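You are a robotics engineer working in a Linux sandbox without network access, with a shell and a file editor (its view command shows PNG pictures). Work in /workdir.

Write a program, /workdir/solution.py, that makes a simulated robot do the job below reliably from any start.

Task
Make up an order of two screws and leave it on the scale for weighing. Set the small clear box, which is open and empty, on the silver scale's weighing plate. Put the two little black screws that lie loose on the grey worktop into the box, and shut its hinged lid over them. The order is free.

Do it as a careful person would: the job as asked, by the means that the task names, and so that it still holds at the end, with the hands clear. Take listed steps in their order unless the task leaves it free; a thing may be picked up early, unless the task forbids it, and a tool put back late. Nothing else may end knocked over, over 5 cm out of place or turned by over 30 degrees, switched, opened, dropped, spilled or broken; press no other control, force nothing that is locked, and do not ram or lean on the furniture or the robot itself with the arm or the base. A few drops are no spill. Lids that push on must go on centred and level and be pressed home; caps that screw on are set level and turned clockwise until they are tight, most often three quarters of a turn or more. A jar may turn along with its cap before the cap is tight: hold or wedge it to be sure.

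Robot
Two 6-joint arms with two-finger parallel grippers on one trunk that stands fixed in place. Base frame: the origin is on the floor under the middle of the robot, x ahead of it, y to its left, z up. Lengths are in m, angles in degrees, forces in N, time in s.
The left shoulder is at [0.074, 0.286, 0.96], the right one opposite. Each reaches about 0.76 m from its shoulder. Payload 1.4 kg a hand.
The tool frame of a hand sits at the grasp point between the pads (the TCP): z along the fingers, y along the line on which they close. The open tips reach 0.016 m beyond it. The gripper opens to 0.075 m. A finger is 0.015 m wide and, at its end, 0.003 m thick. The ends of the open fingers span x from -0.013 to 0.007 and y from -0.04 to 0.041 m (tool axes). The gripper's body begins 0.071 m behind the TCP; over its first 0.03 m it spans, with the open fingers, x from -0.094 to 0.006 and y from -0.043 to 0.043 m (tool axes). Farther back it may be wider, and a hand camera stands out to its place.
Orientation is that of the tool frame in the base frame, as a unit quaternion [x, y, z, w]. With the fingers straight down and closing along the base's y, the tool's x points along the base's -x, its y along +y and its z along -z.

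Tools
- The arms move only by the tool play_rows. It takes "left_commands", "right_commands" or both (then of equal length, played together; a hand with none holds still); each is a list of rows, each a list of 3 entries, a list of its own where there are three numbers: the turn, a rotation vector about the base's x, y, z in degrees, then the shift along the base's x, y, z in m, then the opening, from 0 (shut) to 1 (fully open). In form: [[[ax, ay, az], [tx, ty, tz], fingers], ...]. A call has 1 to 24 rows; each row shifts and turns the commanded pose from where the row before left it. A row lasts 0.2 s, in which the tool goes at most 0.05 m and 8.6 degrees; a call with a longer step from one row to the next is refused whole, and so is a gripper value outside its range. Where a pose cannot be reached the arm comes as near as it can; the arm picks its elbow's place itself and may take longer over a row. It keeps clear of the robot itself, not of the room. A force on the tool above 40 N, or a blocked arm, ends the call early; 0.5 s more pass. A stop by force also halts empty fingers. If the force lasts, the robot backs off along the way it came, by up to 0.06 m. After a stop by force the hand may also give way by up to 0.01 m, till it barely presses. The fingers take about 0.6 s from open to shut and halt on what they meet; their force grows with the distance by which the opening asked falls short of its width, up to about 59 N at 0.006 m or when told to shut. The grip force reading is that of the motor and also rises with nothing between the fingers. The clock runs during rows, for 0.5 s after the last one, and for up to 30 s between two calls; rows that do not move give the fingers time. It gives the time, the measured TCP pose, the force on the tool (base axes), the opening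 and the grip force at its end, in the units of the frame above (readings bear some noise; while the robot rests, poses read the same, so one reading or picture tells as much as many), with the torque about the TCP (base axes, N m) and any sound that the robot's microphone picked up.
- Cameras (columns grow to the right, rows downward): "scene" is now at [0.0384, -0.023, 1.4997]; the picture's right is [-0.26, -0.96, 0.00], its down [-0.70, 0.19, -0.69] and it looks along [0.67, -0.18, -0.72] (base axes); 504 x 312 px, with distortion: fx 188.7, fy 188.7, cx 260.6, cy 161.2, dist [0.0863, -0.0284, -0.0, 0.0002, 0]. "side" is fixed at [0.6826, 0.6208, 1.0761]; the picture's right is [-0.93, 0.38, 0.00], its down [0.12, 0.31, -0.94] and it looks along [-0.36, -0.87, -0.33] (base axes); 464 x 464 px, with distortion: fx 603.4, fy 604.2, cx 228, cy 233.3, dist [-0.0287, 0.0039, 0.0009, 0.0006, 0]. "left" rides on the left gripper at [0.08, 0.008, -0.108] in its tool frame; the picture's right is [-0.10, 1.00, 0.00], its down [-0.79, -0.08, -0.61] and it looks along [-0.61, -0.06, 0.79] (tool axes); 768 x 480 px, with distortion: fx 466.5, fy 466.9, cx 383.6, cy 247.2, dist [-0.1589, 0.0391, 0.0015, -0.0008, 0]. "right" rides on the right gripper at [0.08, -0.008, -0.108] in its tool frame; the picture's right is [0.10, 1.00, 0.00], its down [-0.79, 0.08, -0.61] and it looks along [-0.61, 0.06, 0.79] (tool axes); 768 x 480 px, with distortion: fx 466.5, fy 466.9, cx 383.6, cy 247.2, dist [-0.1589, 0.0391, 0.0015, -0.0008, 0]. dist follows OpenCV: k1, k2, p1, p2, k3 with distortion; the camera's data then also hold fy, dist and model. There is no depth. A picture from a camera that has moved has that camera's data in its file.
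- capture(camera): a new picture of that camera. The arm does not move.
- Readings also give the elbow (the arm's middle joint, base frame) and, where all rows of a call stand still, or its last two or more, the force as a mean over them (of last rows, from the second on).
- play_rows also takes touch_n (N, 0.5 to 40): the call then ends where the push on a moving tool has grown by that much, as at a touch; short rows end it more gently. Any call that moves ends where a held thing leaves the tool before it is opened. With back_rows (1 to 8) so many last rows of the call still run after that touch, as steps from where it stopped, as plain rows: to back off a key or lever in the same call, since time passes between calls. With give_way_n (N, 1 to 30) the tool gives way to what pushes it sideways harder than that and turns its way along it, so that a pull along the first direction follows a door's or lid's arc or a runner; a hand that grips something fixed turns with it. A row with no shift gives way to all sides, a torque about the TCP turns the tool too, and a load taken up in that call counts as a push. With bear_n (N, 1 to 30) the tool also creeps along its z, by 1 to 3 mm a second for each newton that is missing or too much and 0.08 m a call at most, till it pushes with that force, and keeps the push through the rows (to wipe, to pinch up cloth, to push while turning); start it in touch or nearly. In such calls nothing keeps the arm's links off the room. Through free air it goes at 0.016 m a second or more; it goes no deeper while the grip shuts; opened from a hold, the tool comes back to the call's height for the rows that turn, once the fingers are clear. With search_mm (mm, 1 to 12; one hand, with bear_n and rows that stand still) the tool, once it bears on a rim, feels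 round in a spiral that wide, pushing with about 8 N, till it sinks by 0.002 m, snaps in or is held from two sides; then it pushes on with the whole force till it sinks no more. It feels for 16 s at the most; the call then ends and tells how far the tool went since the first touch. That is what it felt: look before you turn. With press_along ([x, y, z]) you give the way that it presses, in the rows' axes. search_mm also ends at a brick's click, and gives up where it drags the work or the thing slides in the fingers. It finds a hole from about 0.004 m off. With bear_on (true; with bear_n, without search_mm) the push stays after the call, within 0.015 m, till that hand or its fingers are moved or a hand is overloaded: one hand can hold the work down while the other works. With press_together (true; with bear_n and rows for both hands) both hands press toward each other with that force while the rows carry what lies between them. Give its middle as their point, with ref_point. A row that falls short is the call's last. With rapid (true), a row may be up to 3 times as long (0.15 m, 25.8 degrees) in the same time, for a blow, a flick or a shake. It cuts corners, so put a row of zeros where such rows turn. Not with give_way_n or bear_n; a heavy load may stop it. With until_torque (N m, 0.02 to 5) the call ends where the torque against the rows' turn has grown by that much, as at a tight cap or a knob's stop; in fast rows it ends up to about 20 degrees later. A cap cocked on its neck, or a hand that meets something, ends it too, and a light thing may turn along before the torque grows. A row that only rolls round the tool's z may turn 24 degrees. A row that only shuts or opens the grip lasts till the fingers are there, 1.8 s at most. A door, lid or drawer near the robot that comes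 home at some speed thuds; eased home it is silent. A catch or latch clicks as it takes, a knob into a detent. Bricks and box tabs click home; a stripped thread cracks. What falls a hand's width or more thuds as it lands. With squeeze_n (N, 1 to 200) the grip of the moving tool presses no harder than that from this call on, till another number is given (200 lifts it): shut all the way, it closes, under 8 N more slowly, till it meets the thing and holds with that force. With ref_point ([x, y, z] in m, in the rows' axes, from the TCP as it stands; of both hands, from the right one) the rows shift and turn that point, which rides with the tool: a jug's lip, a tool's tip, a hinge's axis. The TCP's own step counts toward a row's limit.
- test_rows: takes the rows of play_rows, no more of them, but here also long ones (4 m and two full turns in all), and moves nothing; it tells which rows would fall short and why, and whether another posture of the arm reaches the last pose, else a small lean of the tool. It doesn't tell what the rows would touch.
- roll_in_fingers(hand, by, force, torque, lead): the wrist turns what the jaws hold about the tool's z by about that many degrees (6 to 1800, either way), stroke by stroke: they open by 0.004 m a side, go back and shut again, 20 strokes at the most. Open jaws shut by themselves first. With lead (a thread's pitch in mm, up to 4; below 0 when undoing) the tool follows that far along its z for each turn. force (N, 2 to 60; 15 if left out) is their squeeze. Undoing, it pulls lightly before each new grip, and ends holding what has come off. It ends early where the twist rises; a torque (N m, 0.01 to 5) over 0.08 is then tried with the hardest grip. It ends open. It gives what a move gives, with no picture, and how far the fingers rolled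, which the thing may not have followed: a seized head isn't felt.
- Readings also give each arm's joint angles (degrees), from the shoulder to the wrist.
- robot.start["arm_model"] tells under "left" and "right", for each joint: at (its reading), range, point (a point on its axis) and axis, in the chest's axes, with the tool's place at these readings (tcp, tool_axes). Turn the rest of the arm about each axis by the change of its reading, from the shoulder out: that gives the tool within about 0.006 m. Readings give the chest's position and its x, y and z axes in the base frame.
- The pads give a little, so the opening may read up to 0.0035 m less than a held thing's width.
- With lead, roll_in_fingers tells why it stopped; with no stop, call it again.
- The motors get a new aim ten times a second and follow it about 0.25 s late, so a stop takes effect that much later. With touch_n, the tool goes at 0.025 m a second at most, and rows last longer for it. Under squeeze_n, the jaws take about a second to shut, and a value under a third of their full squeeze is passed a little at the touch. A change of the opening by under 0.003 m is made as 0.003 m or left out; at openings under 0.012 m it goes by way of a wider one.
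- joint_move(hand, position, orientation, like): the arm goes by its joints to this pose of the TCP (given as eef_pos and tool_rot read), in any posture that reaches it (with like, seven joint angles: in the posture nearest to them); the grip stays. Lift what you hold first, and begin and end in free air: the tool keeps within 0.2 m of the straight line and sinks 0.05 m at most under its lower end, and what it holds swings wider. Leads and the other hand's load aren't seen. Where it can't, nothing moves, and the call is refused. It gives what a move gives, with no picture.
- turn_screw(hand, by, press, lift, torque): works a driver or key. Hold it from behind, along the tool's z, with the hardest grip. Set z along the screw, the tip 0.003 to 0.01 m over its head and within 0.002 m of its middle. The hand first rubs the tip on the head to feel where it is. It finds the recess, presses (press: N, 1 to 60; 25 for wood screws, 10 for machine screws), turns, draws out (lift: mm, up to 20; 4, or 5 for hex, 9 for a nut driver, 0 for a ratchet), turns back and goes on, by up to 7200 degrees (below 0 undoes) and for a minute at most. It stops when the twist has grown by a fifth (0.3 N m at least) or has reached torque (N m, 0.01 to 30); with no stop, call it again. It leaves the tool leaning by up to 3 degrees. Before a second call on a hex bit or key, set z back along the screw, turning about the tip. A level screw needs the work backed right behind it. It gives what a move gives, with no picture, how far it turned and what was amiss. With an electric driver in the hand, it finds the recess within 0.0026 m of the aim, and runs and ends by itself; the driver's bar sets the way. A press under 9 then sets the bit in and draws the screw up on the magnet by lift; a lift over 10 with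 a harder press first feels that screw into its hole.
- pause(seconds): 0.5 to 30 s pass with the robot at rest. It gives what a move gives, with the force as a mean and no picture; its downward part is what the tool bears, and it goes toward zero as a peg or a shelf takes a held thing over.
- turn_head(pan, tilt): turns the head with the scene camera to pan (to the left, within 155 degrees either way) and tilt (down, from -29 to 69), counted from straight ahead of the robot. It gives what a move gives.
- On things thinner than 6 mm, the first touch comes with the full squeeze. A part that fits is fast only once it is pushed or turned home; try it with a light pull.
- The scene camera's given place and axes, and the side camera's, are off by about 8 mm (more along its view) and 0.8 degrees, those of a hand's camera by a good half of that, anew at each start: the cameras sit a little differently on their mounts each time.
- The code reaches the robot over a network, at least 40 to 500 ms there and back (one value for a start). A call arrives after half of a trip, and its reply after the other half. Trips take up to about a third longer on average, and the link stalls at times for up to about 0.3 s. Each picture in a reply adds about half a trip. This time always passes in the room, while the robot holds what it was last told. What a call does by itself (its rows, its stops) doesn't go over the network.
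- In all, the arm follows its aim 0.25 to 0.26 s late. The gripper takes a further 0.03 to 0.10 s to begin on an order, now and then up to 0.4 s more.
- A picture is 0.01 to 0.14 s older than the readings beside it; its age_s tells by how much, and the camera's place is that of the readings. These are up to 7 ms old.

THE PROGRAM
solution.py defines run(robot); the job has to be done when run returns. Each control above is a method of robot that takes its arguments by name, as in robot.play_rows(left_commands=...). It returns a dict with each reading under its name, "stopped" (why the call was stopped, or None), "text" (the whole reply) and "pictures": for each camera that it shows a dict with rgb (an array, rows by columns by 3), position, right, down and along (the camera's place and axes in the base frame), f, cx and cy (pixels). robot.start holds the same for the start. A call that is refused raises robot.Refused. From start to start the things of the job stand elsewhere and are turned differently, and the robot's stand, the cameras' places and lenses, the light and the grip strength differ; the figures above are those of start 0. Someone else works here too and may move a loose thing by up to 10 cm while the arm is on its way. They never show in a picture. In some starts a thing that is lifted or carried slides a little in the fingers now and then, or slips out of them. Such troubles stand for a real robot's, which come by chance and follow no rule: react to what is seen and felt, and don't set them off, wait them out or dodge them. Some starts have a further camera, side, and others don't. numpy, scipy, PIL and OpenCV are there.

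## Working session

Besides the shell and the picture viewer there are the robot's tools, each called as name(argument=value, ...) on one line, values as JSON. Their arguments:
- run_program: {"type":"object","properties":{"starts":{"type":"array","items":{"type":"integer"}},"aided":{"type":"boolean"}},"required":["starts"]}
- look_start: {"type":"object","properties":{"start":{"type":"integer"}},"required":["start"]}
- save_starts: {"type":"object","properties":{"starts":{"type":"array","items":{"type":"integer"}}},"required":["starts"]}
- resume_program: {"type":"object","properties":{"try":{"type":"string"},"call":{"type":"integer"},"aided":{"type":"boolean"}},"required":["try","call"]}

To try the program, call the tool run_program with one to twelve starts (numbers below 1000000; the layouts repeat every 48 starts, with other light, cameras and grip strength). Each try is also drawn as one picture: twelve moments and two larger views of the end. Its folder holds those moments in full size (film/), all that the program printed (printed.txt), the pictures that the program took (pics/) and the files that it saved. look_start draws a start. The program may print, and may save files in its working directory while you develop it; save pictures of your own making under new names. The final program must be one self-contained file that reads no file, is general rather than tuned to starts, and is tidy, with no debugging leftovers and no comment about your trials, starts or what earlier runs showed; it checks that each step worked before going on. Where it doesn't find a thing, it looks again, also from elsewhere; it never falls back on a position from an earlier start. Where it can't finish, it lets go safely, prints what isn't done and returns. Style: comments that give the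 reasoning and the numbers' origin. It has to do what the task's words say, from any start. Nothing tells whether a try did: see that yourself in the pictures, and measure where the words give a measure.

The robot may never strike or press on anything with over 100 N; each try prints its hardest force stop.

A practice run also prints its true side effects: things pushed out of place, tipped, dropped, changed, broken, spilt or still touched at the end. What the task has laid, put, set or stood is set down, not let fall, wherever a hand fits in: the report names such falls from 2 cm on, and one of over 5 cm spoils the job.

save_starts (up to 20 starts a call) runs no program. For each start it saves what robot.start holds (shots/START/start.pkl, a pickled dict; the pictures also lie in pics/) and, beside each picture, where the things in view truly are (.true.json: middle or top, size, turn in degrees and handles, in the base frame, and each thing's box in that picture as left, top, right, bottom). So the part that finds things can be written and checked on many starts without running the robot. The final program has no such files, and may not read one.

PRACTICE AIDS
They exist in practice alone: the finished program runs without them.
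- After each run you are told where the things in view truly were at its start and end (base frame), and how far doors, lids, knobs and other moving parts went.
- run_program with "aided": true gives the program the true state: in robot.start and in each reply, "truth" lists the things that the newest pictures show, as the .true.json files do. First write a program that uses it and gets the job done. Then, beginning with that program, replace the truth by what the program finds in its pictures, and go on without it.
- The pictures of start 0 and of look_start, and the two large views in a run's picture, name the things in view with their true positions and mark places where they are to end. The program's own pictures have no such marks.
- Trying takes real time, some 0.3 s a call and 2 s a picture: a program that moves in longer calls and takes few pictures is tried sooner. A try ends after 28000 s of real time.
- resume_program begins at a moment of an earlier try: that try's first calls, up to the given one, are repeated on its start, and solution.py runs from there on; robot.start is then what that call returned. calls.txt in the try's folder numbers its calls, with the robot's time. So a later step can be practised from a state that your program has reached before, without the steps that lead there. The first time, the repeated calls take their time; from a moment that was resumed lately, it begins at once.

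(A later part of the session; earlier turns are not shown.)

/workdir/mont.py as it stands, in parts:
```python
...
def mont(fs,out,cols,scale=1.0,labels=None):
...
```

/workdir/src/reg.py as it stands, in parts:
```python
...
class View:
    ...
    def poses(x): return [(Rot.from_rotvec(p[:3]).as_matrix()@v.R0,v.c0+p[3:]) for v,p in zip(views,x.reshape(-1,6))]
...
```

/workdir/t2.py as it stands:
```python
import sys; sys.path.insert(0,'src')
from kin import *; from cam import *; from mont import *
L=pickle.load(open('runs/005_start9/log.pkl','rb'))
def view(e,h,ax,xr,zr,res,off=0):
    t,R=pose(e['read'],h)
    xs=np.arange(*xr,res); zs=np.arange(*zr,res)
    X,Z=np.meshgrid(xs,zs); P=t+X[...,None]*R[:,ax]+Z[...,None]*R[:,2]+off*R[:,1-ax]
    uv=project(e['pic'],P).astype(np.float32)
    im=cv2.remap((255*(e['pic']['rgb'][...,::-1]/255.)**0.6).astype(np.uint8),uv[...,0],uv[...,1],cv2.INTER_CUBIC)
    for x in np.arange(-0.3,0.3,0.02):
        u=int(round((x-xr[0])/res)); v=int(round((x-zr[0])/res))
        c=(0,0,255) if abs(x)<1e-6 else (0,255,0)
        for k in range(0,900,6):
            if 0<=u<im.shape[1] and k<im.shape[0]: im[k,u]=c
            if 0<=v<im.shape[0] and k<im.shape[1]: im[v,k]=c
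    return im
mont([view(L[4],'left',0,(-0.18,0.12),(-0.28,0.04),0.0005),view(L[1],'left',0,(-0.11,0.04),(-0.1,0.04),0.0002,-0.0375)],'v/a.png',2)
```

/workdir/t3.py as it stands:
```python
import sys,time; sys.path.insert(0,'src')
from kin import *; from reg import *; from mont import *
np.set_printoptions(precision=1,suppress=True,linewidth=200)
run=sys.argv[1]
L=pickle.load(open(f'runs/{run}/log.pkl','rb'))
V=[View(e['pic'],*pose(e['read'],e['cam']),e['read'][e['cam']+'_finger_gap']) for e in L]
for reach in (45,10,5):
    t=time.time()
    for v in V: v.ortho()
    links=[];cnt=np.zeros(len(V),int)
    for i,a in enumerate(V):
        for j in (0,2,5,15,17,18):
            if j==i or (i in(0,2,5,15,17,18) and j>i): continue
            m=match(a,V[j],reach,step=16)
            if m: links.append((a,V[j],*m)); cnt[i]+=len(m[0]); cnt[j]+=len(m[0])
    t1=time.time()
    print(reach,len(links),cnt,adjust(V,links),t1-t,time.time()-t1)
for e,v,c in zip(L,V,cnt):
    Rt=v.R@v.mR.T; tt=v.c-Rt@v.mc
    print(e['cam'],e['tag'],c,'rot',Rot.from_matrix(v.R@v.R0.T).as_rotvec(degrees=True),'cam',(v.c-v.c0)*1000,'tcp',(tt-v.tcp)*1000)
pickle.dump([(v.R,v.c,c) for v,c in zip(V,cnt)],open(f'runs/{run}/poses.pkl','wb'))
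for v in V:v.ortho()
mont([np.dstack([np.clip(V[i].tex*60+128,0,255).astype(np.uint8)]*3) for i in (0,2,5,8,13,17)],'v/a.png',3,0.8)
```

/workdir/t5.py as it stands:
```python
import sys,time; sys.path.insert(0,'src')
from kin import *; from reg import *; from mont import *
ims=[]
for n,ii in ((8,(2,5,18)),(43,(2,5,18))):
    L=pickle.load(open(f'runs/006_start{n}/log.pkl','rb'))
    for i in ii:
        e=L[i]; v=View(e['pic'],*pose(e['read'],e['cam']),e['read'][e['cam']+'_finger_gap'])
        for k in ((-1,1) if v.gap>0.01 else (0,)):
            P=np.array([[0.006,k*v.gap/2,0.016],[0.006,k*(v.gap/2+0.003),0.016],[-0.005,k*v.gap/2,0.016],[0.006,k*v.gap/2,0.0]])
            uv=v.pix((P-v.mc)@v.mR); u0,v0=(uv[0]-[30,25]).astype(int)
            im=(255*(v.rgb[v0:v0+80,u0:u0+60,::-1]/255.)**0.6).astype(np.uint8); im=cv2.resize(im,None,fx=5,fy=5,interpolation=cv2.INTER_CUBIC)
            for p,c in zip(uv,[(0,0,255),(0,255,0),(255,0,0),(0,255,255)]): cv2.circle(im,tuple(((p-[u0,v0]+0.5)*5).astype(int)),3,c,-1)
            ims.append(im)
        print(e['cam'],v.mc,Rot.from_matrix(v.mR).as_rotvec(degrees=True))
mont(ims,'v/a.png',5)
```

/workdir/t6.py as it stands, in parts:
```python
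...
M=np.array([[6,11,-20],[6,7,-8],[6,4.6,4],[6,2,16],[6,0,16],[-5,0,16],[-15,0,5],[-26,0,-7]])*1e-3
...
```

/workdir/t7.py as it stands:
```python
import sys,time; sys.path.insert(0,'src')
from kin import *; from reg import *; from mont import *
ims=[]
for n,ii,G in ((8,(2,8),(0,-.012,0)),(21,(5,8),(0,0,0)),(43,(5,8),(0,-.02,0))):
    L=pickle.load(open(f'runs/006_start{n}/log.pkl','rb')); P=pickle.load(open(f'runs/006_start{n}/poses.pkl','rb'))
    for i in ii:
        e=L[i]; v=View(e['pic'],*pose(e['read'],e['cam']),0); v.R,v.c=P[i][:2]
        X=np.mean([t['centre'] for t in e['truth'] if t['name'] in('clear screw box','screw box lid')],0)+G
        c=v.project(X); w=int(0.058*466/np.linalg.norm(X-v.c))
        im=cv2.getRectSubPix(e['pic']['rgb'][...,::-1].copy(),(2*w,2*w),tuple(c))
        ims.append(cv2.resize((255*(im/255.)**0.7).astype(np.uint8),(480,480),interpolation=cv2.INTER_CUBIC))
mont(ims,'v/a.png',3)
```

View /workdir/v/a.png

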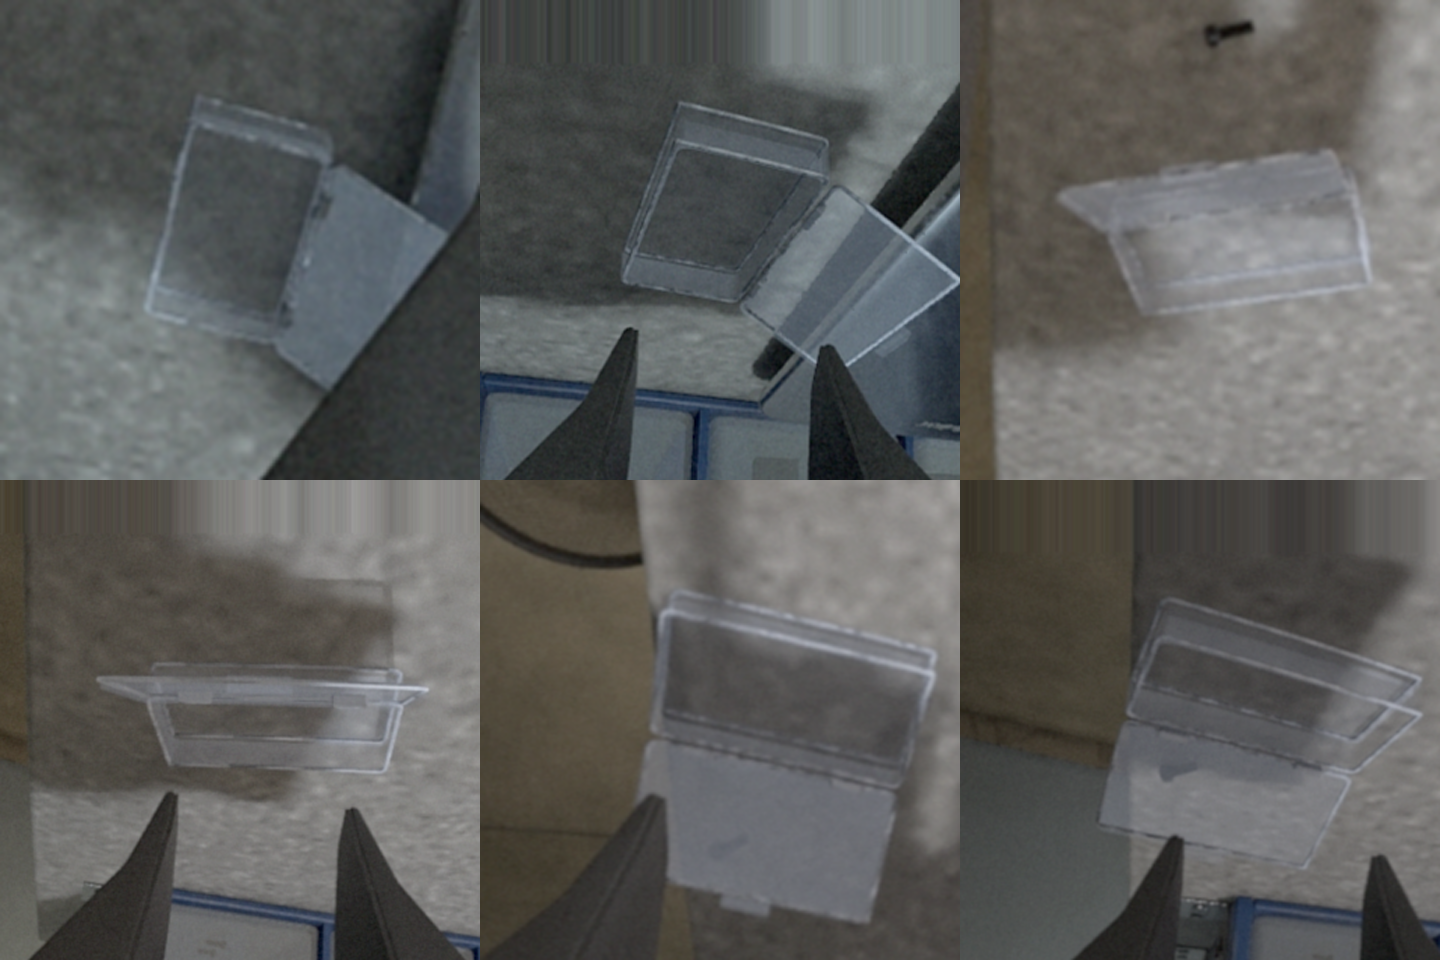

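```bash
cd /workdir; mkdir -p old; mv t1.py t2.py t3.py t4.py t5.py t6.py t7.py old/; cat > src/a_base.py <<'E'
import cv2
import numpy as np
from scipy.ndimage import map_coordinates
from scipy.optimize import minimize
from scipy.spatial.transform import Rotation

UP = np.array([0.0, 0.0, 1.0])
TOP = 0.78
TIP = np.array([0.006, 0.0, 0.016])
FINGER = np.array([[6, 10.9, -20], [6, 6.7, -8], [6, 4.7, 4], [6, 2.5, 16], [6, 0, 16],
                   [-5, 0, 16], [-15.7, 0, 5], [-24.1, 0, -7]]) * 1e-3


def turn(vector):
    """Rotation matrix of a rotation vector in degrees."""
    return cv2.Rodrigues(np.radians(np.asarray(vector, float)))[0]


def turn_of(matrix):
    """Rotation vector, in degrees, of a rotation matrix."""
    return Rotation.from_matrix(matrix).as_rotvec(degrees=True)


def norm(vector):
    return float(np.linalg.norm(vector))


def wrap(angle, period=360.0):
    return (angle + period / 2) % period - period / 2


def blur(image, sigma):
    return cv2.GaussianBlur(image, (0, 0), sigma)


def angle_about(axis, a, b):
    """Angle that turns a into b about the axis."""
    a, b = a - axis * (a @ axis), b - axis * (b @ axis)
    return np.degrees(np.arctan2(np.linalg.det([axis, a, b]), a @ b))


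def attitude(heading, lean=0.0, bank=0.0):
    return turn([0, 0, heading]) @ turn([bank, 0, 0]) @ turn([0, -lean, 0]) @ np.diag([-1.0, 1.0, -1.0])


class Kinematics:
    """One arm's joints, from the robot's own arm model (its third entry is a dummy joint)."""

    JOINTS = [0, 1, 3, 4, 5, 6]

    def __init__(self, model, chest):
        self.at = np.array(model["at"])[self.JOINTS]
        self.range = np.array(model["range"])[self.JOINTS]
        self.points = np.array(model["point"])[self.JOINTS] + chest
        axes = np.array(model["axis"])[self.JOINTS]
        self.axes = axes / np.linalg.norm(axes, axis=1)[:, None]
        self.tcp = np.array(model["tcp"]) + chest
        self.tool = Rotation.from_matrix(np.array(model["tool_axes"]).T).as_matrix()
        roll_point, roll_axis = self.points[5], self.axes[5]
        self.wrist = roll_point + roll_axis * ((self.points[4] - roll_point) @ roll_axis)

    def links(self, joints):
        """How each link has moved from the model's posture, as (rotation, shift)."""
        rotation, shift, moves = np.eye(3), np.zeros(3), []
        for point, axis, change in zip(self.points, self.axes, joints - self.at):
            step = turn(axis * change)
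            shift, rotation = shift + rotation @ (point - step @ point), rotation @ step
            moves.append((rotation, shift))
        return moves

    def forward(self, joints):
        rotation, shift = self.links(joints)[-1]
        return rotation @ self.tcp + shift, rotation @ self.tool

    def inverse(self, tcp, tool):
        """Joint angles (elbow up) for a tool pose, or None beyond the arm's length."""
        axes, points, pitch_axis = self.axes, self.points, self.axes[1]
        total = tool @ self.tool.T
        wrist = tcp + total @ (self.wrist - self.tcp)
        swing = angle_about(axes[0], self.wrist - points[0], wrist - points[0])
        back = turn(-swing * axes[0])
        wrist, total = back @ (wrist - points[0]) + points[0], back @ total
        roll_axis = total @ axes[5]
        yaw_axis = np.cross(pitch_axis, roll_axis) * np.sign(np.cross(pitch_axis, axes[5]) @ axes[4])
        pitch = angle_about(pitch_axis, axes[4], yaw_axis)
        pitched = turn(pitch * pitch_axis)
        yaw = angle_about(axes[4], axes[5], pitched.T @ roll_axis)
        roll = angle_about(axes[5], axes[4], turn(-yaw * axes[4]) @ pitched.T @ total @ axes[4])
        spans = np.array([wrist - pitched @ (self.wrist - points[3]) - points[1],
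                          points[2] - points[1], points[3] - points[2]])
        goal, upper, fore = spans - np.outer(spans @ pitch_axis, pitch_axis)
        cosine = (goal @ goal - upper @ upper - fore @ fore) / (2 * norm(upper) * norm(fore))
        if abs(cosine) > 1:
            return None
        bend = angle_about(pitch_axis, upper, fore)
        elbow = np.sign(bend) * np.degrees(np.arccos(cosine)) - bend
        shoulder = angle_about(pitch_axis, upper + turn(elbow * pitch_axis) @ fore, goal)
        return self.at + [swing, shoulder, elbow, pitch - shoulder - elbow, yaw, roll]

    def weight_moments(self, joints):
        """Rough moments (N m) of the arm's own weight about its joints."""
        moves = self.links(joints)
        masses = [(2, 1.2, (self.points[2] + self.points[3]) / 2), (3, 0.8, self.points[4]),
                  (5, 0.9, self.wrist + 0.06 * self.tool[:, 2])]
        moments = np.zeros(6)
        for link, mass, centre in masses:
            centre = moves[link][0] @ centre + moves[link][1]
            for j in range(link + 1):
                arm = centre - moves[j][0] @ self.points[j] - moves[j][1]
                axis = moves[j][0] @ self.axes[j]
                moments[j] += 9.8 * mass * (arm[0] * axis[1] - arm[1] * axis[0])
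        return moments


class Calibration:
    """What lies between one arm's readings and the truth."""

    SPREAD = np.r_[[1.5, 1.0, 1.0, 2.5, 2.5, 2.5], [0.1, 0.1, 0.5, 0.5], [0.5] * 3, [0.0003, 0.0003, 0.0006]]

    def __init__(self, kinematics, picture, tcp, tool):
        self.kinematics = kinematics
        place, axes = camera_pose(picture)
        self.given_place, self.given_axes = tool.T @ (place - tcp), tool.T @ axes
        self.tip_seen = (TIP - self.given_place) @ self.given_axes
        self.errors = np.zeros(len(self.SPREAD))

    def slack(self, moments, errors):
        return errors[:6] + np.r_[0, errors[6:10], 0] * moments

    def mount(self, errors=None):
        errors = self.errors if errors is None else errors
        axes = self.given_axes @ turn(errors[10:13])
        return TIP - axes @ (self.tip_seen + errors[13:16]), axes

    def true_pose(self, tcp, tool):
        joints = self.kinematics.inverse(tcp, tool)
        return self.kinematics.forward(joints + self.slack(self.kinematics.weight_moments(joints), self.errors))


def camera_pose(picture):
    axes = np.array([picture["right"], picture["down"], picture["along"]], float).T
    return np.array(picture["position"], float), Rotation.from_matrix(axes).as_matrix()
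E
cat > src/b_map.py <<'E'


GRID = 0.001
GRID_X, GRID_Y = np.meshgrid(np.arange(0.24, 0.82, GRID), np.arange(-0.38, 0.40, GRID))
GRID_POINTS = np.dstack([GRID_X, GRID_Y, np.full_like(GRID_X, TOP)]).astype(np.float32)


class View:
    """A hand camera's picture, with the best estimate of where it was taken from."""

    def __init__(self, picture, calibration, gap, loaded=False):
        self.rgb, self.calibration, self.gap, self.loaded = picture["rgb"], calibration, gap, loaded
        self.focal = picture["f"]
        self.matrix = np.array([[picture["f"], 0, picture["cx"]],
                                [0, picture.get("fy", picture["f"]), picture["cy"]], [0, 0, 1.0]])
        self.distortion = np.array(picture.get("dist", [0] * 5), float)
        place, axes = camera_pose(picture)
        tool = axes @ calibration.given_axes.T
        self.joints = calibration.kinematics.inverse(place - tool @ calibration.given_place, tool)
        self.moments = calibration.kinematics.weight_moments(self.joints)
        self.place, self.axes = self.predicted(calibration.errors)
        self.grey = np.log(self.rgb.astype(np.float32).mean(2) + 8)
        self.mask_hand(8)
        self.matches = 0

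    def predicted(self, errors):
        """The camera's pose by the arm's calibration alone."""
        tcp, tool = self.calibration.kinematics.forward(self.joints + self.calibration.slack(self.moments, errors))
        place, axes = self.calibration.mount(errors)
        return tcp + tool @ place, tool @ axes

    def pixels(self, seen):
        """Pixels of points given in the camera's axes."""
        depth = np.maximum(seen[..., 2], 1e-4)
        x, y = np.clip(seen[..., 0] / depth, -1.4, 1.4), np.clip(seen[..., 1] / depth, -1.4, 1.4)
        k1, k2, p1, p2, k3 = self.distortion.tolist()
        (fx, _, cx), (_, fy, cy), _ = self.matrix.tolist()
        r = x * x + y * y
        gain = 1 + r * (k1 + r * (k2 + r * k3))
        return np.stack([fx * (x * gain + 2 * p1 * x * y + p2 * (r + 2 * x * x)) + cx,
                         fy * (y * gain + p1 * (r + 2 * y * y) + 2 * p2 * x * y) + cy], -1)

    def project(self, points):
        return self.pixels((points - self.place.astype(points.dtype)) @ self.axes.astype(points.dtype))

    def back_project(self, pixels, height):
        flat = cv2.undistortPointsIter(np.asarray(pixels, float).reshape(-1, 1, 2), self.matrix, self.distortion,
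                                       None, None, (cv2.TERM_CRITERIA_COUNT, 20, 0))[:, 0]
        return hit_plane(self.place, self.axes, np.c_[flat, np.ones(len(flat))], height)

    def mask_hand(self, margin):
        """Mark the pixels that the fingers and the gripper's body leave free."""
        place, axes = self.calibration.mount()
        tip = [(x, y, z) for x, y, z in FINGER[1:7]]
        root = [(0.006, 0, -0.008), (0.006, 0.0067, -0.008), (0.008, 0.027, -0.048), (0.008, 0.027, -0.066),
                (0.008, 0, -0.066), (-0.0157, 0, 0.005), (-0.08, 0, -0.06), (-0.08, 0.027, -0.06)]
        parts = [(np.array(part) + [0, self.gap / 2, 0]) * [1, side, 1] for part in (tip, root) for side in (-1, 1)]
        parts.append(np.array([(x, y, z) for x in (0.008, -0.05) for y in (-0.065, 0.065) for z in (-0.056, -0.09)]))
        free = np.ones(self.grey.shape, np.uint8)
        for part in parts:
            cv2.fillConvexPoly(free, cv2.convexHull(self.pixels((part - place) @ axes).astype(np.int32)), 0)
        self.free = cv2.erode(free, cv2.getStructuringElement(cv2.MORPH_ELLIPSE, (2 * margin + 1,) * 2))

    def flatten(self):
        """Lay the picture flat on the worktop and keep only its speckle."""
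        pixels = self.project(GRID_POINTS)
        distance = np.linalg.norm(GRID_POINTS - self.place.astype(np.float32), axis=2)
        pixel_size = distance / np.float32(self.focal)
        self.seen = cv2.remap(self.free, pixels, None, cv2.INTER_NEAREST) > 0
        self.seen &= pixel_size * distance / (self.place[2] - TOP) < 3 * GRID
        near = np.clip(2 - pixel_size / (0.3 * GRID), 0, 1)
        fine, coarse = (cv2.remap(blur(self.grey, s), pixels, None, cv2.INTER_LINEAR) for s in (0.7, 2.0))
        weight = self.seen.astype(np.float32)
        flat = (fine + (coarse - fine) * near) * weight
        band = (blur(flat, 0.7) / (blur(weight, 0.7) + 1e-6) - blur(flat, 2.5) / (blur(weight, 2.5) + 1e-6)) * weight
        self.speckle = band / (np.sqrt(blur(band * band, 4)) + np.float32(0.005))
        self.flattened_from = self.place.copy(), self.axes.copy()

    def rays_of(self, cells):
        points = np.c_[GRID_X[0, 0] + cells[:, 0] * GRID, GRID_Y[0, 0] + cells[:, 1] * GRID, np.full(len(cells), TOP)]
        seen = (points - self.flattened_from[0]) @ self.flattened_from[1]
        return seen / seen[:, 2:]


def hit_plane(place, axes, rays, height):
    directions = rays @ axes.T
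    return place + directions * ((height - place[2]) / np.minimum(directions[:, 2], -1e-3))[:, None]


def sample(image, pixels, order=1):
    return map_coordinates(image, [pixels[..., 1], pixels[..., 0]], order=order)


def climb(score, start, steps):
    """The nearest maximum of a score, and its value."""
    start, steps = np.asarray(start, float), np.asarray(steps, float)
    simplex = np.r_[np.zeros((1, len(start))), np.eye(len(start))]
    best = minimize(lambda x: -score(start + x * steps), simplex[0], method="Nelder-Mead",
                    options=dict(initial_simplex=simplex, xatol=0.05, fatol=1e-3))
    return start + best.x * steps, -best.fun


def measure_fingertips(views):
    """Fit the fingers' outline to one hand's pictures: that gives the camera's true seat."""
    calibration = views[0].calibration
    share = np.linspace(0.12, 0.88, 5)[:, None, None]
    points = (FINGER[:-1] + share * np.diff(FINGER, axis=0)).reshape(-1, 3)
    along = np.tile(np.diff(FINGER, axis=0), (len(share), 1)) * 0.01
    edges = []
    for view in views:
        smooth = blur(view.grey, 1.0)
        slopes = cv2.Sobel(smooth, -1, 1, 0) / 8, cv2.Sobel(smooth, -1, 0, 1) / 8
        for side in (-1, 1):
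            outline = (points + [0, view.gap / 2, 0]) * [1, side, 1]
            seen = (outline - calibration.given_place) @ calibration.given_axes
            step = view.pixels(seen + (along * [side, 1, side]) @ calibration.given_axes) - view.pixels(seen)
            outward = np.c_[-step[:, 1], step[:, 0]] / np.linalg.norm(step, axis=1)[:, None]
            edges.append((view, seen, outward, slopes))

    def score(shift, order=1):
        total = 0
        for view, seen, outward, slopes in edges:
            pixels = view.pixels(seen + shift[..., None, :])
            rise = sample(slopes[0], pixels, order) * outward[:, 0] + sample(slopes[1], pixels, order) * outward[:, 1]
            total = total + np.tanh(np.maximum(rise, -0.5 * rise) / 0.06).mean(-1)
        return total / len(edges)

    across = np.arange(-16, 16.1, 0.7)
    shifts = np.stack(np.meshgrid(across, across, np.arange(-15, 15.1, 3)), -1).reshape(-1, 3) * 1e-3
    shift, quality = climb(score, shifts[np.argmax(score(shifts, 0))], [3e-4, 3e-4, 1e-3])
    calibration.tip_seen = (TIP - calibration.given_place) @ calibration.given_axes + shift
    return quality


def match_speckle(a, b, reach):
    """Rays of both views to the same worktop spots, searched within reach cells."""
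    half, pitch = 12, 14
    inside = cv2.erode(a.seen.astype(np.uint8), np.ones((2 * half + 1,) * 2, np.uint8), borderValue=0) > 0
    pad = reach + half
    other = cv2.copyMakeBorder(b.speckle, pad, pad, pad, pad, cv2.BORDER_CONSTANT)
    pairs = []
    for i, j in np.argwhere((inside & b.seen)[::pitch, ::pitch]) * pitch:
        patch = a.speckle[i - half:i + half + 1, j - half:j + half + 1]
        likeness = cv2.matchTemplate(other[i:i + 2 * pad + 1, j:j + 2 * pad + 1], patch, cv2.TM_CCOEFF_NORMED)
        _, peak, _, (u, v) = cv2.minMaxLoc(likeness)
        if peak < 0.45 or min(u, v) < 1 or max(u, v) > 2 * reach - 1:
            continue
        row, column = likeness[v, u - 1:u + 2].copy(), likeness[v - 1:v + 2, u].copy()
        likeness[max(v - 3, 0):v + 4, max(u - 3, 0):u + 4] = 0
        if likeness.max() < 0.8 * peak:
            du, dv = ((s[2] - s[0]) / (2 * (2 * s[1] - s[0] - s[2]) + 1e-6) for s in (row, column))
            pairs.append([j, i, j + u - reach + du, i + v - reach + dv])
    if len(pairs) < 8:
        return None
    pairs = np.array(pairs)
    _, agree = cv2.findHomography(pairs[:, :2], pairs[:, 2:], cv2.RANSAC, 1.0)
    pairs = pairs[agree[:, 0] > 0]
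    return (a.rays_of(pairs[:, :2]), b.rays_of(pairs[:, 2:])) if len(pairs) >= 8 else None


class WorktopMap:
    """Ties all pictures together by the worktop's speckle, and calibrates both arms with them."""

    def __init__(self, calibrations):
        self.calibrations, self.views, self.links = calibrations, [], []

    def begin(self, views):
        self.views = list(views)
        for reach in (45, 8):
            for view in views:
                view.flatten()
            self.links = []
            for k, view in enumerate(views):
                self.link(view, views[:k], reach, len(views))
            self.adjust(views)
        for view in views:
            view.flatten()

    def add(self, view):
        known = [v for v in self.views if v.matches >= 60]
        self.views.append(view)
        for reach in (20, 6):
            self.links = [link for link in self.links if link[0] is not view]
            view.flatten()
            self.link(view, known, reach, 3)
            self.adjust([view])
        view.flatten()

    def link(self, view, others, reach, most):
        view.matches = 0
        for other in sorted(others, key=lambda v: -np.count_nonzero(v.seen & view.seen))[:most]:
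            rays = match_speckle(view, other, reach)
            if rays:
                self.links.append((view, other, *rays))
                view.matches += len(rays[0])
                other.matches += len(rays[0])

    def adjust(self, views):
        """Gauss-Newton over these views' poses and both arms' calibration."""
        size = len(Calibration.SPREAD)
        slots = {c: np.arange(size) + size * k for k, c in enumerate(self.calibrations)}
        slots.update({v: np.arange(6) + size * len(self.calibrations) + 6 * k for k, v in enumerate(views)})
        count = size * len(self.calibrations) + 6 * len(views)
        unit = np.array([0.001] * 3 + [0.2] * 3)

        def nudged(view, step):
            step = step * unit
            return view.place + step[:3], turn(step[3:]) @ view.axes

        def accumulate(residual, owners, sizes, softness):
            """Add one group of residuals, with numeric derivatives and outliers weighed down."""
            zero = np.zeros(sum(sizes))
            value = residual(*np.split(zero, sizes[:1]))
            active = np.concatenate([np.full(n, o in slots) for o, n in zip(owners, sizes)])
            index = np.concatenate([slots[o] for o in owners if o in slots])
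            slope = np.array([residual(*np.split(step * 0.01, sizes[:1])) - value
                              for step in np.eye(len(zero))[active]]) / 0.01
            weight = 1 / np.sqrt(1 + (value / softness) ** 2)
            normal[np.ix_(index, index)] += (slope * weight) @ slope.T
            gradient[index] += (slope * weight) @ value

        for _ in range(12):
            normal, gradient = np.zeros((count, count)), np.zeros(count)
            for calibration in self.calibrations:
                normal[slots[calibration], slots[calibration]] += 1
                gradient[slots[calibration]] += calibration.errors / calibration.SPREAD
            for view in self.views:
                def off_model(errors, step):
                    place, axes = nudged(view, step)
                    expected = view.predicted(view.calibration.errors + errors * Calibration.SPREAD)
                    off = np.r_[(place - expected[0]) / 0.0005, turn_of(axes @ expected[1].T) / 0.2]
                    return off / (5 if view.loaded else 1)
                if view.matches or view in slots:
                    accumulate(off_model, (view.calibration, view), (size, 6), 3.0)
            for a, b, rays_a, rays_b in self.links:
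                def mismatch(step_a, step_b):
                    pose_a, pose_b = nudged(a, step_a), nudged(b, step_b)
                    in_b = (hit_plane(*pose_a, rays_a, TOP) - pose_b[0]) @ pose_b[1]
                    in_a = (hit_plane(*pose_b, rays_b, TOP) - pose_a[0]) @ pose_a[1]
                    return np.r_[in_b / in_b[:, 2:] - rays_b, in_a / in_a[:, 2:] - rays_a][:, :2].ravel() * a.focal / 1.5
                if a in slots or b in slots:
                    accumulate(mismatch, (a, b), (6, 6), 0.7)
            change = -np.linalg.solve(normal, gradient)
            for calibration in self.calibrations:
                calibration.errors += change[slots[calibration]] * calibration.SPREAD
            for view in views:
                view.place, view.axes = nudged(view, change[slots[view]])
            if np.abs(change).max() < 0.05:
                break
E
cat > dev.py <<'E'
import pickle,sys,time,glob,os
from mont import mont
for f in sorted(glob.glob('src/[a-y]_*.py')): exec(compile(open(f).read(),f,'exec'))
np.set_printoptions(precision=2,suppress=True,linewidth=220)
def rpose(r,h): return np.array(r[h+'_eef_pos']),Rotation.from_quat(r[h+'_tool_rot']).as_matrix()
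def calibs(s): return {h:Calibration(Kinematics(s['arm_model'][h],np.array(s['chest position'])),s['pictures'][h],*rpose(s,h)) for h in('left','right')}
E
cat > t1.py <<'E'
exec(open('dev.py').read())
for n in (8,21,43):
    L=pickle.load(open(f'runs/006_start{n}/log.pkl','rb')); s=pickle.load(open(f'shots/{n}/start.pkl','rb'))
    C=calibs(s); mk=lambda e:View(e['pic'],C[e['cam']],e['read'][e['cam']+'_finger_gap'])
    t=time.time()
    for h,ii in (('right',(0,5,7)),('left',(15,18,19))):
        t0=C[h].tip_seen.copy(); q=measure_fingertips([mk(L[i]) for i in ii]); print(h,q,(C[h].tip_seen-t0)*1000,end=' | ')
    print(time.time()-t); t=time.time()
    V=[mk(e) for e in L]; M=WorktopMap(list(C.values())); first=[0,2,5,15,17,18]
    M.begin([V[i] for i in first]); print('begin',time.time()-t,[V[i].matches for i in first]); t=time.time()
    for i in range(len(L)):
        if i in first: continue
        V[i]=v=mk(L[i]); p0,a0=v.place.copy(),v.axes.copy(); M.add(v)
        tip=lambda p,a:p+a@v.calibration.tip_seen
        pp=v.predicted(v.calibration.errors)
        if n==8 or i in(6,9,13,19): print(L[i]['tag'],v.matches,'tip surprise',(tip(v.place,v.axes)-tip(p0,a0))*1000,turn_of(v.axes@a0.T),'resid',(tip(v.place,v.axes)-tip(*pp))*1000,turn_of(v.axes@pp[1].T))
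    print('add',time.time()-t); t=time.time()
    z0=[v.place[2] for v in V]; M.adjust(V); print('full',time.time()-t,'dz',np.array([v.place[2] for v in V]-np.array(z0))[[0,5,13,18]]*1000)
    for c in C.values(): print(c.errors[:13],c.errors[13:]*1000)
    pickle.dump([(v.place,v.axes,v.matches) for v in V]+[{h:(c.errors,c.tip_seen) for h,c in C.items()}],open(f'runs/006_start{n}/poses.pkl','wb'))
E
python3 t1.py
```

```text
right 0.902998536452457 [ 4.01 -3.27  1.25] | left 0.9383314305861613 [ -1.55   5.   -11.4 ] | 0.8563776016235352
begin 2.4519731998443604 [943, 1193, 502, 978, 1250, 554]
s0c 638 tip surprise [0.82 0.14 0.1 ] [ 0.07 -0.17  0.04] resid [0.55 0.09 0.07] [ 0.04 -0.11  0.03]
s2 1082 tip surprise [-0.22 -0.6  -0.36] [-0.16  0.02 -0.21] resid [-0.12 -0.47 -0.18] [-0.12  0.01 -0.17]
s3 1242 tip surprise [-0.02 -0.45 -0.22] [-0.09 -0.01 -0.22] resid [-0.   -0.37 -0.15] [-0.07 -0.01 -0.19]
b0.88 219 tip surprise [-0.59 -0.78 -0.9 ] [ 0.14  0.14 -0.04] resid [-0.02 -0.32 -0.26] [ 0.19  0.04 -0.04]
b0.84 264 tip surprise [-0.28 -0.67 -0.07] [ 0.24 -0.01  0.09] resid [-0.13 -0.47  0.05] [ 0.23 -0.01  0.08]
b0.82 251 tip surprise [-0.73  0.07  0.21] [0.21 0.04 0.14] resid [-0.51  0.1   0.21] [0.19 0.02 0.12]
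sc 280 tip surprise [-0.65 -0.78 -0.21] [ 0.07 -0.02 -0.02] resid [-0.52 -0.53 -0.02] [ 0.08 -0.03 -0.01]
sc 128 tip surprise [-0.72 -0.77 -0.17] [-0.03  0.01 -0.05] resid [-0.59 -0.59 -0.06] [-0.01 -0.   -0.04]
t0 304 tip surprise [-0.08  2.   -0.4 ] [0.02 0.05 0.26] resid [-0.08  1.84 -0.36] [0.02 0.05 0.23]
t1 181 tip surprise [-0.91  0.76  0.44] [0.04 0.03 0.26] resid [-0.81  0.71  0.41] [0.04 0.02 0.24]
touch 235 tip surprise [-0.56  0.53  0.09] [0.06 0.02 0.2 ] resid [-0.5   0.5   0.09] [0.06 0.02 0.18]
up 246 tip surprise [-0.56  0.8  -0.13] [0.07 0.05 0.19] resid [-0.51  0.75 -0.11] [0.06 0.05 0.18]
s0c 827 tip surprise [0.68 0.36 0.78] [ 0.09 -0.06  0.14] resid [0.46 0.31 0.45] [ 0.06 -0.03  0.1 ]
sc 224 tip surprise [ 1.27  0.51 -2.96] [ 0.22 -0.14 -0.19] resid [ 0.35  0.14 -0.67] [ 0.19 -0.01 -0.16]
sc 149 tip surprise [ 0.01  0.35 -0.73] [ 0.26 -0.01 -0.22] resid [ 0.    0.15 -0.43] [ 0.2  -0.01 -0.19]
add 8.472970724105835
full 0.3357720375061035 dz [-0.11 -0.08 -0.17  0.08]
[-1.76 -0.82 -0.07  1.97 -0.37 -0.73  0.07  0.04  0.29  0.03 -0.65 -0.09 -0.01] [ 0.01 -0.03  0.3 ]
[ 1.28 -0.75 -0.37 -0.66  0.58  2.62  0.05 -0.01  0.57  0.14 -0.66 -0.31 -0.36] [-0.08 -0.13  0.63]
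right 0.8971054986622226 [-0.25 -0.16  3.12] | left 0.9110891182868771 [-2.81  0.08  9.84] | 0.8008649349212646
begin 2.4476194381713867 [631, 727, 433, 517, 838, 352]
b0.88 329 tip surprise [-1.38  1.08 -0.12] [0.12 0.12 0.43] resid [-0.47  1.02  0.26] [ 0.13 -0.06  0.37]
sc 172 tip surprise [-1.42  0.26 -0.88] [-0.18 -0.1   0.47] resid [-0.97  0.45 -0.19] [-0.12 -0.15  0.42]
touch 332 tip surprise [ 0.26 -1.    0.24] [-0.04 -0.05 -0.03] resid [ 0.23 -0.91  0.23] [-0.03 -0.04 -0.02]
sc 428 tip surprise [0.25 1.22 0.2 ] [ 0.36 -0.34 -0.01] resid [ 0.09  0.4  -0.05] [ 0.24 -0.15 -0.05]
add 7.941465854644775
full 0.3287067413330078 dz [-0.22 -0.13 -0.01  0.29]
[ 0.04 -0.86  0.07  1.45  0.63 -1.12  0.05  0.04  0.57  0.07 -0.21  0.08  0.28] [ 0.05 -0.03  0.33]
[-0.13 -0.84 -0.19  1.28 -0.6  -2.72  0.08  0.03  0.56  0.03 -0.15  0.09 -0.11] [ 0.   -0.3   0.28]
right 0.940629507555527 [-1.61 -1.01  1.76] | left 0.9171813009266288 [-0.33  1.63 10.49] | 0.8106346130371094
begin 2.3610446453094482 [951, 1016, 393, 921, 1039, 468]
b0.88 313 tip surprise [-1.34 -0.51  0.59] [-0.07  0.03  0.15] resid [-0.18 -0.14  0.62] [ 0.01 -0.12  0.14]
sc 405 tip surprise [0.6  0.86 0.77] [ 0.05 -0.28  0.1 ] resid [0.34 0.57 0.34] [-0.   -0.2   0.09]
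touch 186 tip surprise [-0.39  0.25 -0.66] [-0.06 -0.04  0.1 ] resid [-0.33  0.25 -0.58] [-0.05 -0.05  0.09]
sc 338 tip surprise [ 0.91  1.59 -2.34] [ 0.54 -0.25 -0.32] resid [ 0.4   0.53 -0.79] [ 0.4  -0.11 -0.26]
add 8.425321817398071
full 0.32600831985473633 dz [-1.26 -0.96 -0.42 -0.86]
[-1.56 -0.49  0.11  1.52  1.57  0.46  0.03  0.04  0.6  -0.04 -0.92  0.53  0.76] [0.13 0.08 0.32]
[ 2.55 -1.43  0.52 -3.06  1.99  2.33  0.09 -0.04  0.5   0.11  0.07 -0.45 -0.45] [-0.06 -0.27  0.83]
```

```bash
cd /workdir; cat >> dev.py <<'E'
def load006(n):
    L=pickle.load(open(f'runs/006_start{n}/log.pkl','rb')); s=pickle.load(open(f'shots/{n}/start.pkl','rb'))
    P=pickle.load(open(f'runs/006_start{n}/poses.pkl','rb')); C=calibs(s)
    for h in C: C[h].errors,C[h].tip_seen=P[-1][h]
    V=[View(e['pic'],C[e['cam']],e['read'][e['cam']+'_finger_gap']) for e in L]
    for v,p in zip(V,P): v.place,v.axes,v.matches=p
    return L,V,C
def ortho(V,z,xr,yr,res,grid=0.02):
    X,Y=np.meshgrid(np.arange(*xr,res),np.arange(*yr,res)); P=np.dstack([X,Y,np.full_like(X,z)]).astype(np.float32)
    acc=0;w=0
    for v in V:
        uv=v.project(P); m=cv2.remap(v.free,uv,None,0).astype(float)[...,None]
        acc=acc+m*cv2.remap(v.rgb[...,::-1].copy(),uv,None,cv2.INTER_CUBIC); w=w+m
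    im=(255*(acc/np.maximum(w,1)/255)**0.7).astype(np.uint8)
    if grid:
        for x in np.arange(np.ceil(xr[0]/grid)*grid,xr[1]-res,grid):
            for y in np.arange(np.ceil(yr[0]/grid)*grid,yr[1]-res,grid):
                cv2.circle(im,(int(round((x-xr[0])/res)),int(round((y-yr[0])/res))),1,(0,0,255) if abs(x*10-round(x*10))<1e-6 or abs(y*10-round(y*10))<1e-6 else (0,255,0),-1)
    return im
E
cat > t2.py <<'E'
exec(open('dev.py').read())
L,V,C=load006(43)
mont([ortho([V[i] for i in (0,2,5,15,17,18)],0.78,(0.28,0.72),(-0.3,0.3),0.001),ortho([V[i] for i in (17,)],0.798,(0.38,0.64),(-0.14,0.16),0.0005)],'v/a.png',2)
E
python3 t2.py
```

```text
(no output)
```

View /workdir/v/a.png

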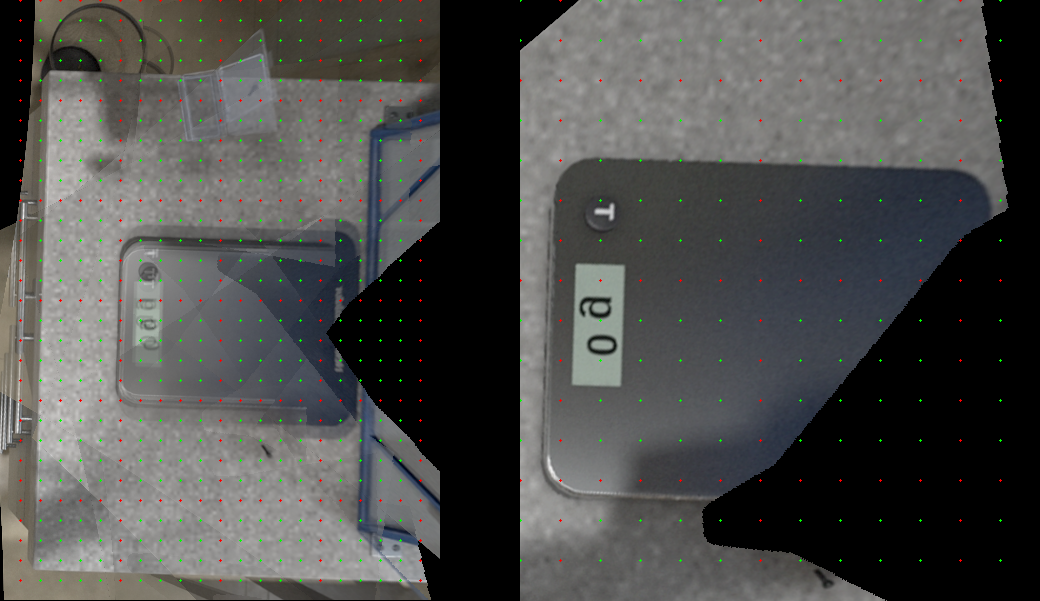

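```bash
cd /workdir; cat > src/c_find.py <<'E'


PLATE = TOP + 0.018
SCALE_HALF = np.array([0.110, 0.085])
PAN_MIDDLE = np.array([0.018, 0.0, 0.0])
BOX_HALF = np.array([0.0305, 0.0165])
BOX_HEIGHT = 0.011
HINGE = np.array([0.0, 0.017, 0.012])
LID_WIDTH = 0.034
LID_OPEN = 150.0
SCREW_AXIS = 0.0025


class Place:
    """Where a thing stands: the point under its middle, and its turn about the vertical."""

    def __init__(self, x, y, z, yaw, score=0.0):
        self.point, self.yaw, self.score = np.array([x, y, z]), wrap(yaw), score
        self.axes = turn([0, 0, yaw])

    def to_world(self, points):
        return np.asarray(points) @ self.axes.T + self.point

    def to_local(self, points):
        return (np.asarray(points) - self.point) @ self.axes


def along_lines(corners, spacing, closed=True):
    """Points along a polygon's sides, each with the side's direction (rows of six)."""
    corners = np.array(corners, float)
    rows = []
    for a, b in zip(corners, np.roll(corners, -1, 0) if closed else corners[1:]):
        count = max(1, round(norm(b - a) / spacing))
        rows += [np.r_[a + (b - a) * (k + 0.5) / count, (b - a) / norm(b - a)] for k in range(count)]
    return np.array(rows)


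def rectangle(half, z, middle=(0, 0)):
    return [(middle[0] + i * half[0], middle[1] + j * half[1], z) for i, j in ((1, 1), (-1, 1), (-1, -1), (1, -1))]


def scale_outline(spacing):
    radius = 0.02
    angles = np.radians([90 * k + a for k in range(4) for a in (0, 30, 60, 90)])
    middles = np.repeat(rectangle(SCALE_HALF - radius, 0), 4, axis=0)
    ring = np.radians(np.arange(0, 360, 45))
    return np.r_[along_lines(middles + radius * np.c_[np.cos(angles), np.sin(angles), 0 * angles], spacing * 2),
                 along_lines(rectangle((0.0125, 0.0305), 0, (-0.086, 0)), spacing),
                 along_lines([-0.086, -0.055, 0] + 0.0085 * np.c_[np.cos(ring), np.sin(ring), 0 * ring], spacing)]


def lid_point(angle, out, along=0.0):
    """A point of the lid, so far out from the hinge, in the box's own axes."""
    return HINGE + [along, -out * np.cos(np.radians(angle)), out * np.sin(np.radians(angle))]


def tray_outline(spacing):
    return np.r_[along_lines(rectangle(BOX_HALF, BOX_HEIGHT - 0.0005), spacing),
                 along_lines(rectangle(BOX_HALF, 0.0008), spacing * 1.5)]


def lid_outline(angle, spacing):
    corners = [lid_point(angle, out, side * BOX_HALF[0])
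               for out, side in ((0.001, 1), (LID_WIDTH, 1), (LID_WIDTH, -1), (0.001, -1))]
    return along_lines(corners, spacing, closed=False)


def edge_field(view, distance):
    """Edges as complex numbers: strength up to 1, angle twice the edge's direction."""
    smooth = blur(view.grey, np.clip(0.0008 * view.focal / distance, 1.0, 2.5))
    slope = cv2.Sobel(smooth, -1, 1, 0) / 8 + 1j * cv2.Sobel(smooth, -1, 0, 1) / 8
    return -slope ** 2 / (np.abs(slope) ** 2 + 0.025 ** 2) * view.free


def ridge_field(view, distance):
    """The same for thin pale lines, as the clear box's edges are."""
    sigma = np.clip(0.0005 * view.focal / distance, 1.1, 2.2)
    colours = np.log(view.rgb.astype(np.float32) + 10)
    smooth = blur(colours @ np.float32(RIDGE_MIX), sigma)
    xx, yy, xy = (cv2.Sobel(smooth, -1, *order) * sigma ** 2 / 4 for order in ((2, 0), (0, 2), (1, 1)))
    field = (xx - yy) + 2j * xy
    strength = np.clip(np.minimum(-(xx + yy), np.abs(field)), 0, None)
    return field / (np.abs(field) + 1e-6) * np.tanh(strength / RIDGE_FULL) * view.free
RIDGE_MIX=[-0.5,0.0,1.0]; RIDGE_FULL=0.02


class Evidence:
    """How well lines in space agree with the edges or ridges of some pictures."""

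    def __init__(self, views, field_of, near):
        self.views = views
        fields = [field_of(v, norm(v.place - near)) for v in views]
        self.fields = [np.dstack([f.real, f.imag, v.free]).astype(np.float32) for f, v in zip(fields, views)]

    def at(self, points, directions):
        """Agreement (-1 to 1) of each line piece, and the number of pictures that show it."""
        total, shown = 0, 0
        for view, field in zip(self.views, self.fields):
            pixels = view.project(points)
            step = view.project(points + 0.001 * directions) - pixels
            step = step[..., 0] + 1j * step[..., 1]
            values = np.stack([sample(field[..., k], pixels) for k in range(3)], -1)
            total = total + ((values[..., 0] + 1j * values[..., 1]) * np.conj(step) / (step + 1e-9)).real
            shown = shown + values[..., 2]
        return total, shown

    def score(self, outline, place):
        total, shown = self.at(place.to_world(outline[:, :3]), outline[:, 3:] @ place.axes.T)
        return total.sum() / max(shown.sum(), 0.6 * len(outline))

    def refine(self, outline, place):
        z = place.point[2]
        best, score = climb(lambda p: self.score(outline, Place(p[0], p[1], z, p[2])),
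                            [*place.point[:2], place.yaw], [0.001, 0.001, 1.5])
        return Place(best[0], best[1], z, best[2], score)

    def search(self, outline, low, high, z, yaws, cell, keep=5):
        """The likeliest places of an outline whose middle lies between two corners of the floor plan."""
        border = int(np.linalg.norm(outline[:, :2], axis=1).max() / cell) + 2
        xs, ys = (np.arange(a - border * cell, b + border * cell, cell) for a, b in zip(low, high))
        plan = np.dstack([*np.meshgrid(xs, ys), np.zeros((len(ys), len(xs)))]).astype(np.float32)
        fields = [blur(f, 0.8) for f in self.fields]
        layers, maps = {}, {}

        def agreement(height, heading, rise):
            if height not in layers:
                points = plan + np.float32([0, 0, z + height * 0.002])
                layers[height] = []
                for view, field in zip(self.views, fields):
                    pixels = view.project(points)
                    steps = [(view.project(points + 0.002 * e) - pixels).view(np.complex64)[..., 0]
                             for e in np.eye(3, dtype=np.float32)]
                    layers[height].append((cv2.remap(field, pixels, None, cv2.INTER_LINEAR), steps))
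            if (height, heading, rise) not in maps:
                direction = turn([0, 0, heading * 15]) @ turn([0, -rise * 15, 0])[:, 0]
                total, shown = 0, 0
                for values, steps in layers[height]:
                    step = sum(float(d) * s for d, s in zip(direction, steps))
                    total = total + ((values[..., 0] + 1j * values[..., 1]) * np.conj(step) / (step + 1e-9)).real
                    shown = shown + values[..., 2]
                maps[height, heading, rise] = total / np.maximum(shown, 1) ** 0.7
            return maps[height, heading, rise]

        rows, columns = len(ys) - 2 * border, len(xs) - 2 * border
        found = []
        for yaw in yaws:
            axes, total = turn([0, 0, yaw]), np.zeros((rows, columns), np.float32)
            for point, direction in zip(outline[:, :3] @ axes.T, outline[:, 3:] @ axes.T):
                rise = round(np.degrees(np.arcsin(direction[2])) / 15)
                heading = round(np.degrees(np.arctan2(direction[1], direction[0])) / 15) % (24 if rise else 12)
                j, i = np.round(point[:2] / cell).astype(int) + border
                total += agreement(round(point[2] / 0.002), heading, rise)[i:i + rows, j:j + columns]
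            _, peak, _, (j, i) = cv2.minMaxLoc(total)
            found.append(Place(xs[j + border], ys[i + border], z, yaw, peak))
        distinct = []
        for place in sorted(found, key=lambda p: -p.score):
            if all(norm(place.point - p.point) > 4 * cell or abs(wrap(place.yaw - p.yaw)) > 10 for p in distinct):
                distinct.append(place)
        return distinct[:keep]


WORK_LOW, WORK_HIGH = np.array([0.28, -0.34]), np.array([0.76, 0.36])


def find_scale(views):
    evidence = Evidence(views, edge_field, np.array([0.5, 0, PLATE]))
    guesses = evidence.search(scale_outline(0.008), WORK_LOW + 0.08, WORK_HIGH - 0.08, PLATE, range(0, 360, 3), 0.002)
    return max((evidence.refine(scale_outline(0.004), g) for g in guesses), key=lambda p: p.score)


def box_outline(angle, spacing):
    return np.r_[tray_outline(spacing), lid_outline(angle, spacing)]


def find_box(views, low, high, z, yaws=range(0, 360, 4), angle=LID_OPEN, cell=0.0015):
    evidence = Evidence(views, ridge_field, np.r_[(low + high) / 2, z])
    guesses = evidence.search(box_outline(angle, 0.006), low, high, z, yaws, cell)
    return sorted((evidence.refine(box_outline(angle, 0.003), g) for g in guesses), key=lambda p: -p.score)
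E
cat >> dev.py <<'E'
def overlay(v,P,size=400,span=0.06,c=None,gamma=0.7):
    X=P.mean(0) if c is None else c; m=v.project(X); w=span*v.focal/np.linalg.norm(X-v.place); k=size/2/w
    A=np.array([[k,0,size/2-k*m[0]],[0,k,size/2-k*m[1]]])
    im=cv2.warpAffine((255*(v.rgb[...,::-1]/255.)**gamma).astype(np.uint8),A,(size,size),flags=cv2.INTER_CUBIC)
    for p in v.project(P): cv2.circle(im,tuple(np.round(A@np.r_[p,1]).astype(int)),1,(0,0,255),-1)
    return im
def ps(p): return f'({p.point[0]:.4f},{p.point[1]:.4f},{p.yaw:.1f}; {p.score:.2f})'
E
cat > t2.py <<'E'
exec(open('dev.py').read())
ims=[]
for n in (8,21,43):
    L,V,C=load006(n); S=[V[i] for i in (0,2,5,15,17,18)]
    t=time.time(); sc=find_scale(S); print('scale',ps(sc),time.time()-t); t=time.time()
    b=find_box(S[:3],WORK_LOW,np.array([0.76,0.1]),TOP); print([ps(x) for x in b],time.time()-t)
    tr={t['name']:t for t in L[0]['truth']}; T=Place(*tr['kitchen scale']['centre'][:2],0,0)
    print('rel',sc.to_local(b[0].point)[:2]*1000,wrap(b[0].yaw-sc.yaw),'true',T.to_local(tr['clear screw box']['centre'])[:2]*1000,tr['clear screw box']['yaw'])
    for i in (7,8):
        bb=find_box([V[i]],b[0].point[:2]-0.03,b[0].point[:2]+0.03,TOP); print('   ',[ps(x) for x in bb[:3]])
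    ims+=[overlay(V[17],sc.to_world(scale_outline(0.004)[:,:3]),span=0.13)]+[overlay(V[i],b[0].to_world(box_outline(150,0.003)[:,:3])) for i in (2,5,8)]
mont(ims,'v/a.png',4)
E
python3 t2.py
```

```text
scale (0.5530,0.0221,-178.8; 0.87) 0.5107583999633789
['(0.5520,-0.1032,-3.3; 0.72)', '(0.5520,-0.1032,176.5; 0.49)', '(0.3525,-0.0752,91.1; 0.39)', '(0.3521,-0.0560,91.1; 0.35)', '(0.3537,-0.0301,-88.8; 0.25)'] 1.701277494430542
rel [  3.48 125.28] 175.55315229403823 true [  -6. -124.] -5.0
    ['(0.5518,-0.1031,-3.7; 0.66)', '(0.5520,-0.1030,176.3; 0.51)', '(0.5670,-0.0901,86.6; 0.20)']
    ['(0.5518,-0.1032,-3.5; 0.61)', '(0.5522,-0.1031,175.9; 0.50)', '(0.5524,-0.1004,-4.4; 0.43)']
scale (0.5531,0.0790,0.2; 0.77) 0.5188949108123779
['(0.5674,-0.1731,109.9; 0.63)', '(0.5676,-0.1730,-70.1; 0.49)', '(0.3594,-0.0821,-89.8; 0.22)', '(0.4784,0.0280,-179.1; 0.22)', '(0.4248,0.0803,-95.8; 0.18)'] 1.6723864078521729
rel [  13.58 -252.08] 109.74763004973954 true [  13. -252.] 110.0
    ['(0.5676,-0.1731,111.1; 0.63)', '(0.5680,-0.1729,-69.5; 0.53)', '(0.5656,-0.1731,-74.3; 0.24)']
    ['(0.5679,-0.1729,-69.6; 0.62)', '(0.5680,-0.1728,110.5; 0.62)', '(0.5921,-0.1650,88.0; 0.23)']
scale (0.5047,0.0261,2.3; 0.81) 0.5116071701049805
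['(0.4774,-0.1921,-98.7; 0.63)', '(0.4774,-0.1921,-98.7; 0.63)', '(0.4775,-0.1921,81.5; 0.48)', '(0.6563,-0.1377,90.6; 0.32)', '(0.4895,-0.2083,-10.2; 0.22)'] 1.5543324947357178
rel [ -35.83 -216.92] -100.9981083516743 true [ -34. -216.] -101.0
    ['(0.4777,-0.1917,-99.2; 0.73)', '(0.4776,-0.1916,81.1; 0.65)', '(0.4816,-0.1922,81.9; 0.41)']
    ['(0.4777,-0.1916,-99.4; 0.71)', '(0.4782,-0.1893,80.6; 0.41)', '(0.4803,-0.1922,87.4; 0.33)']
```

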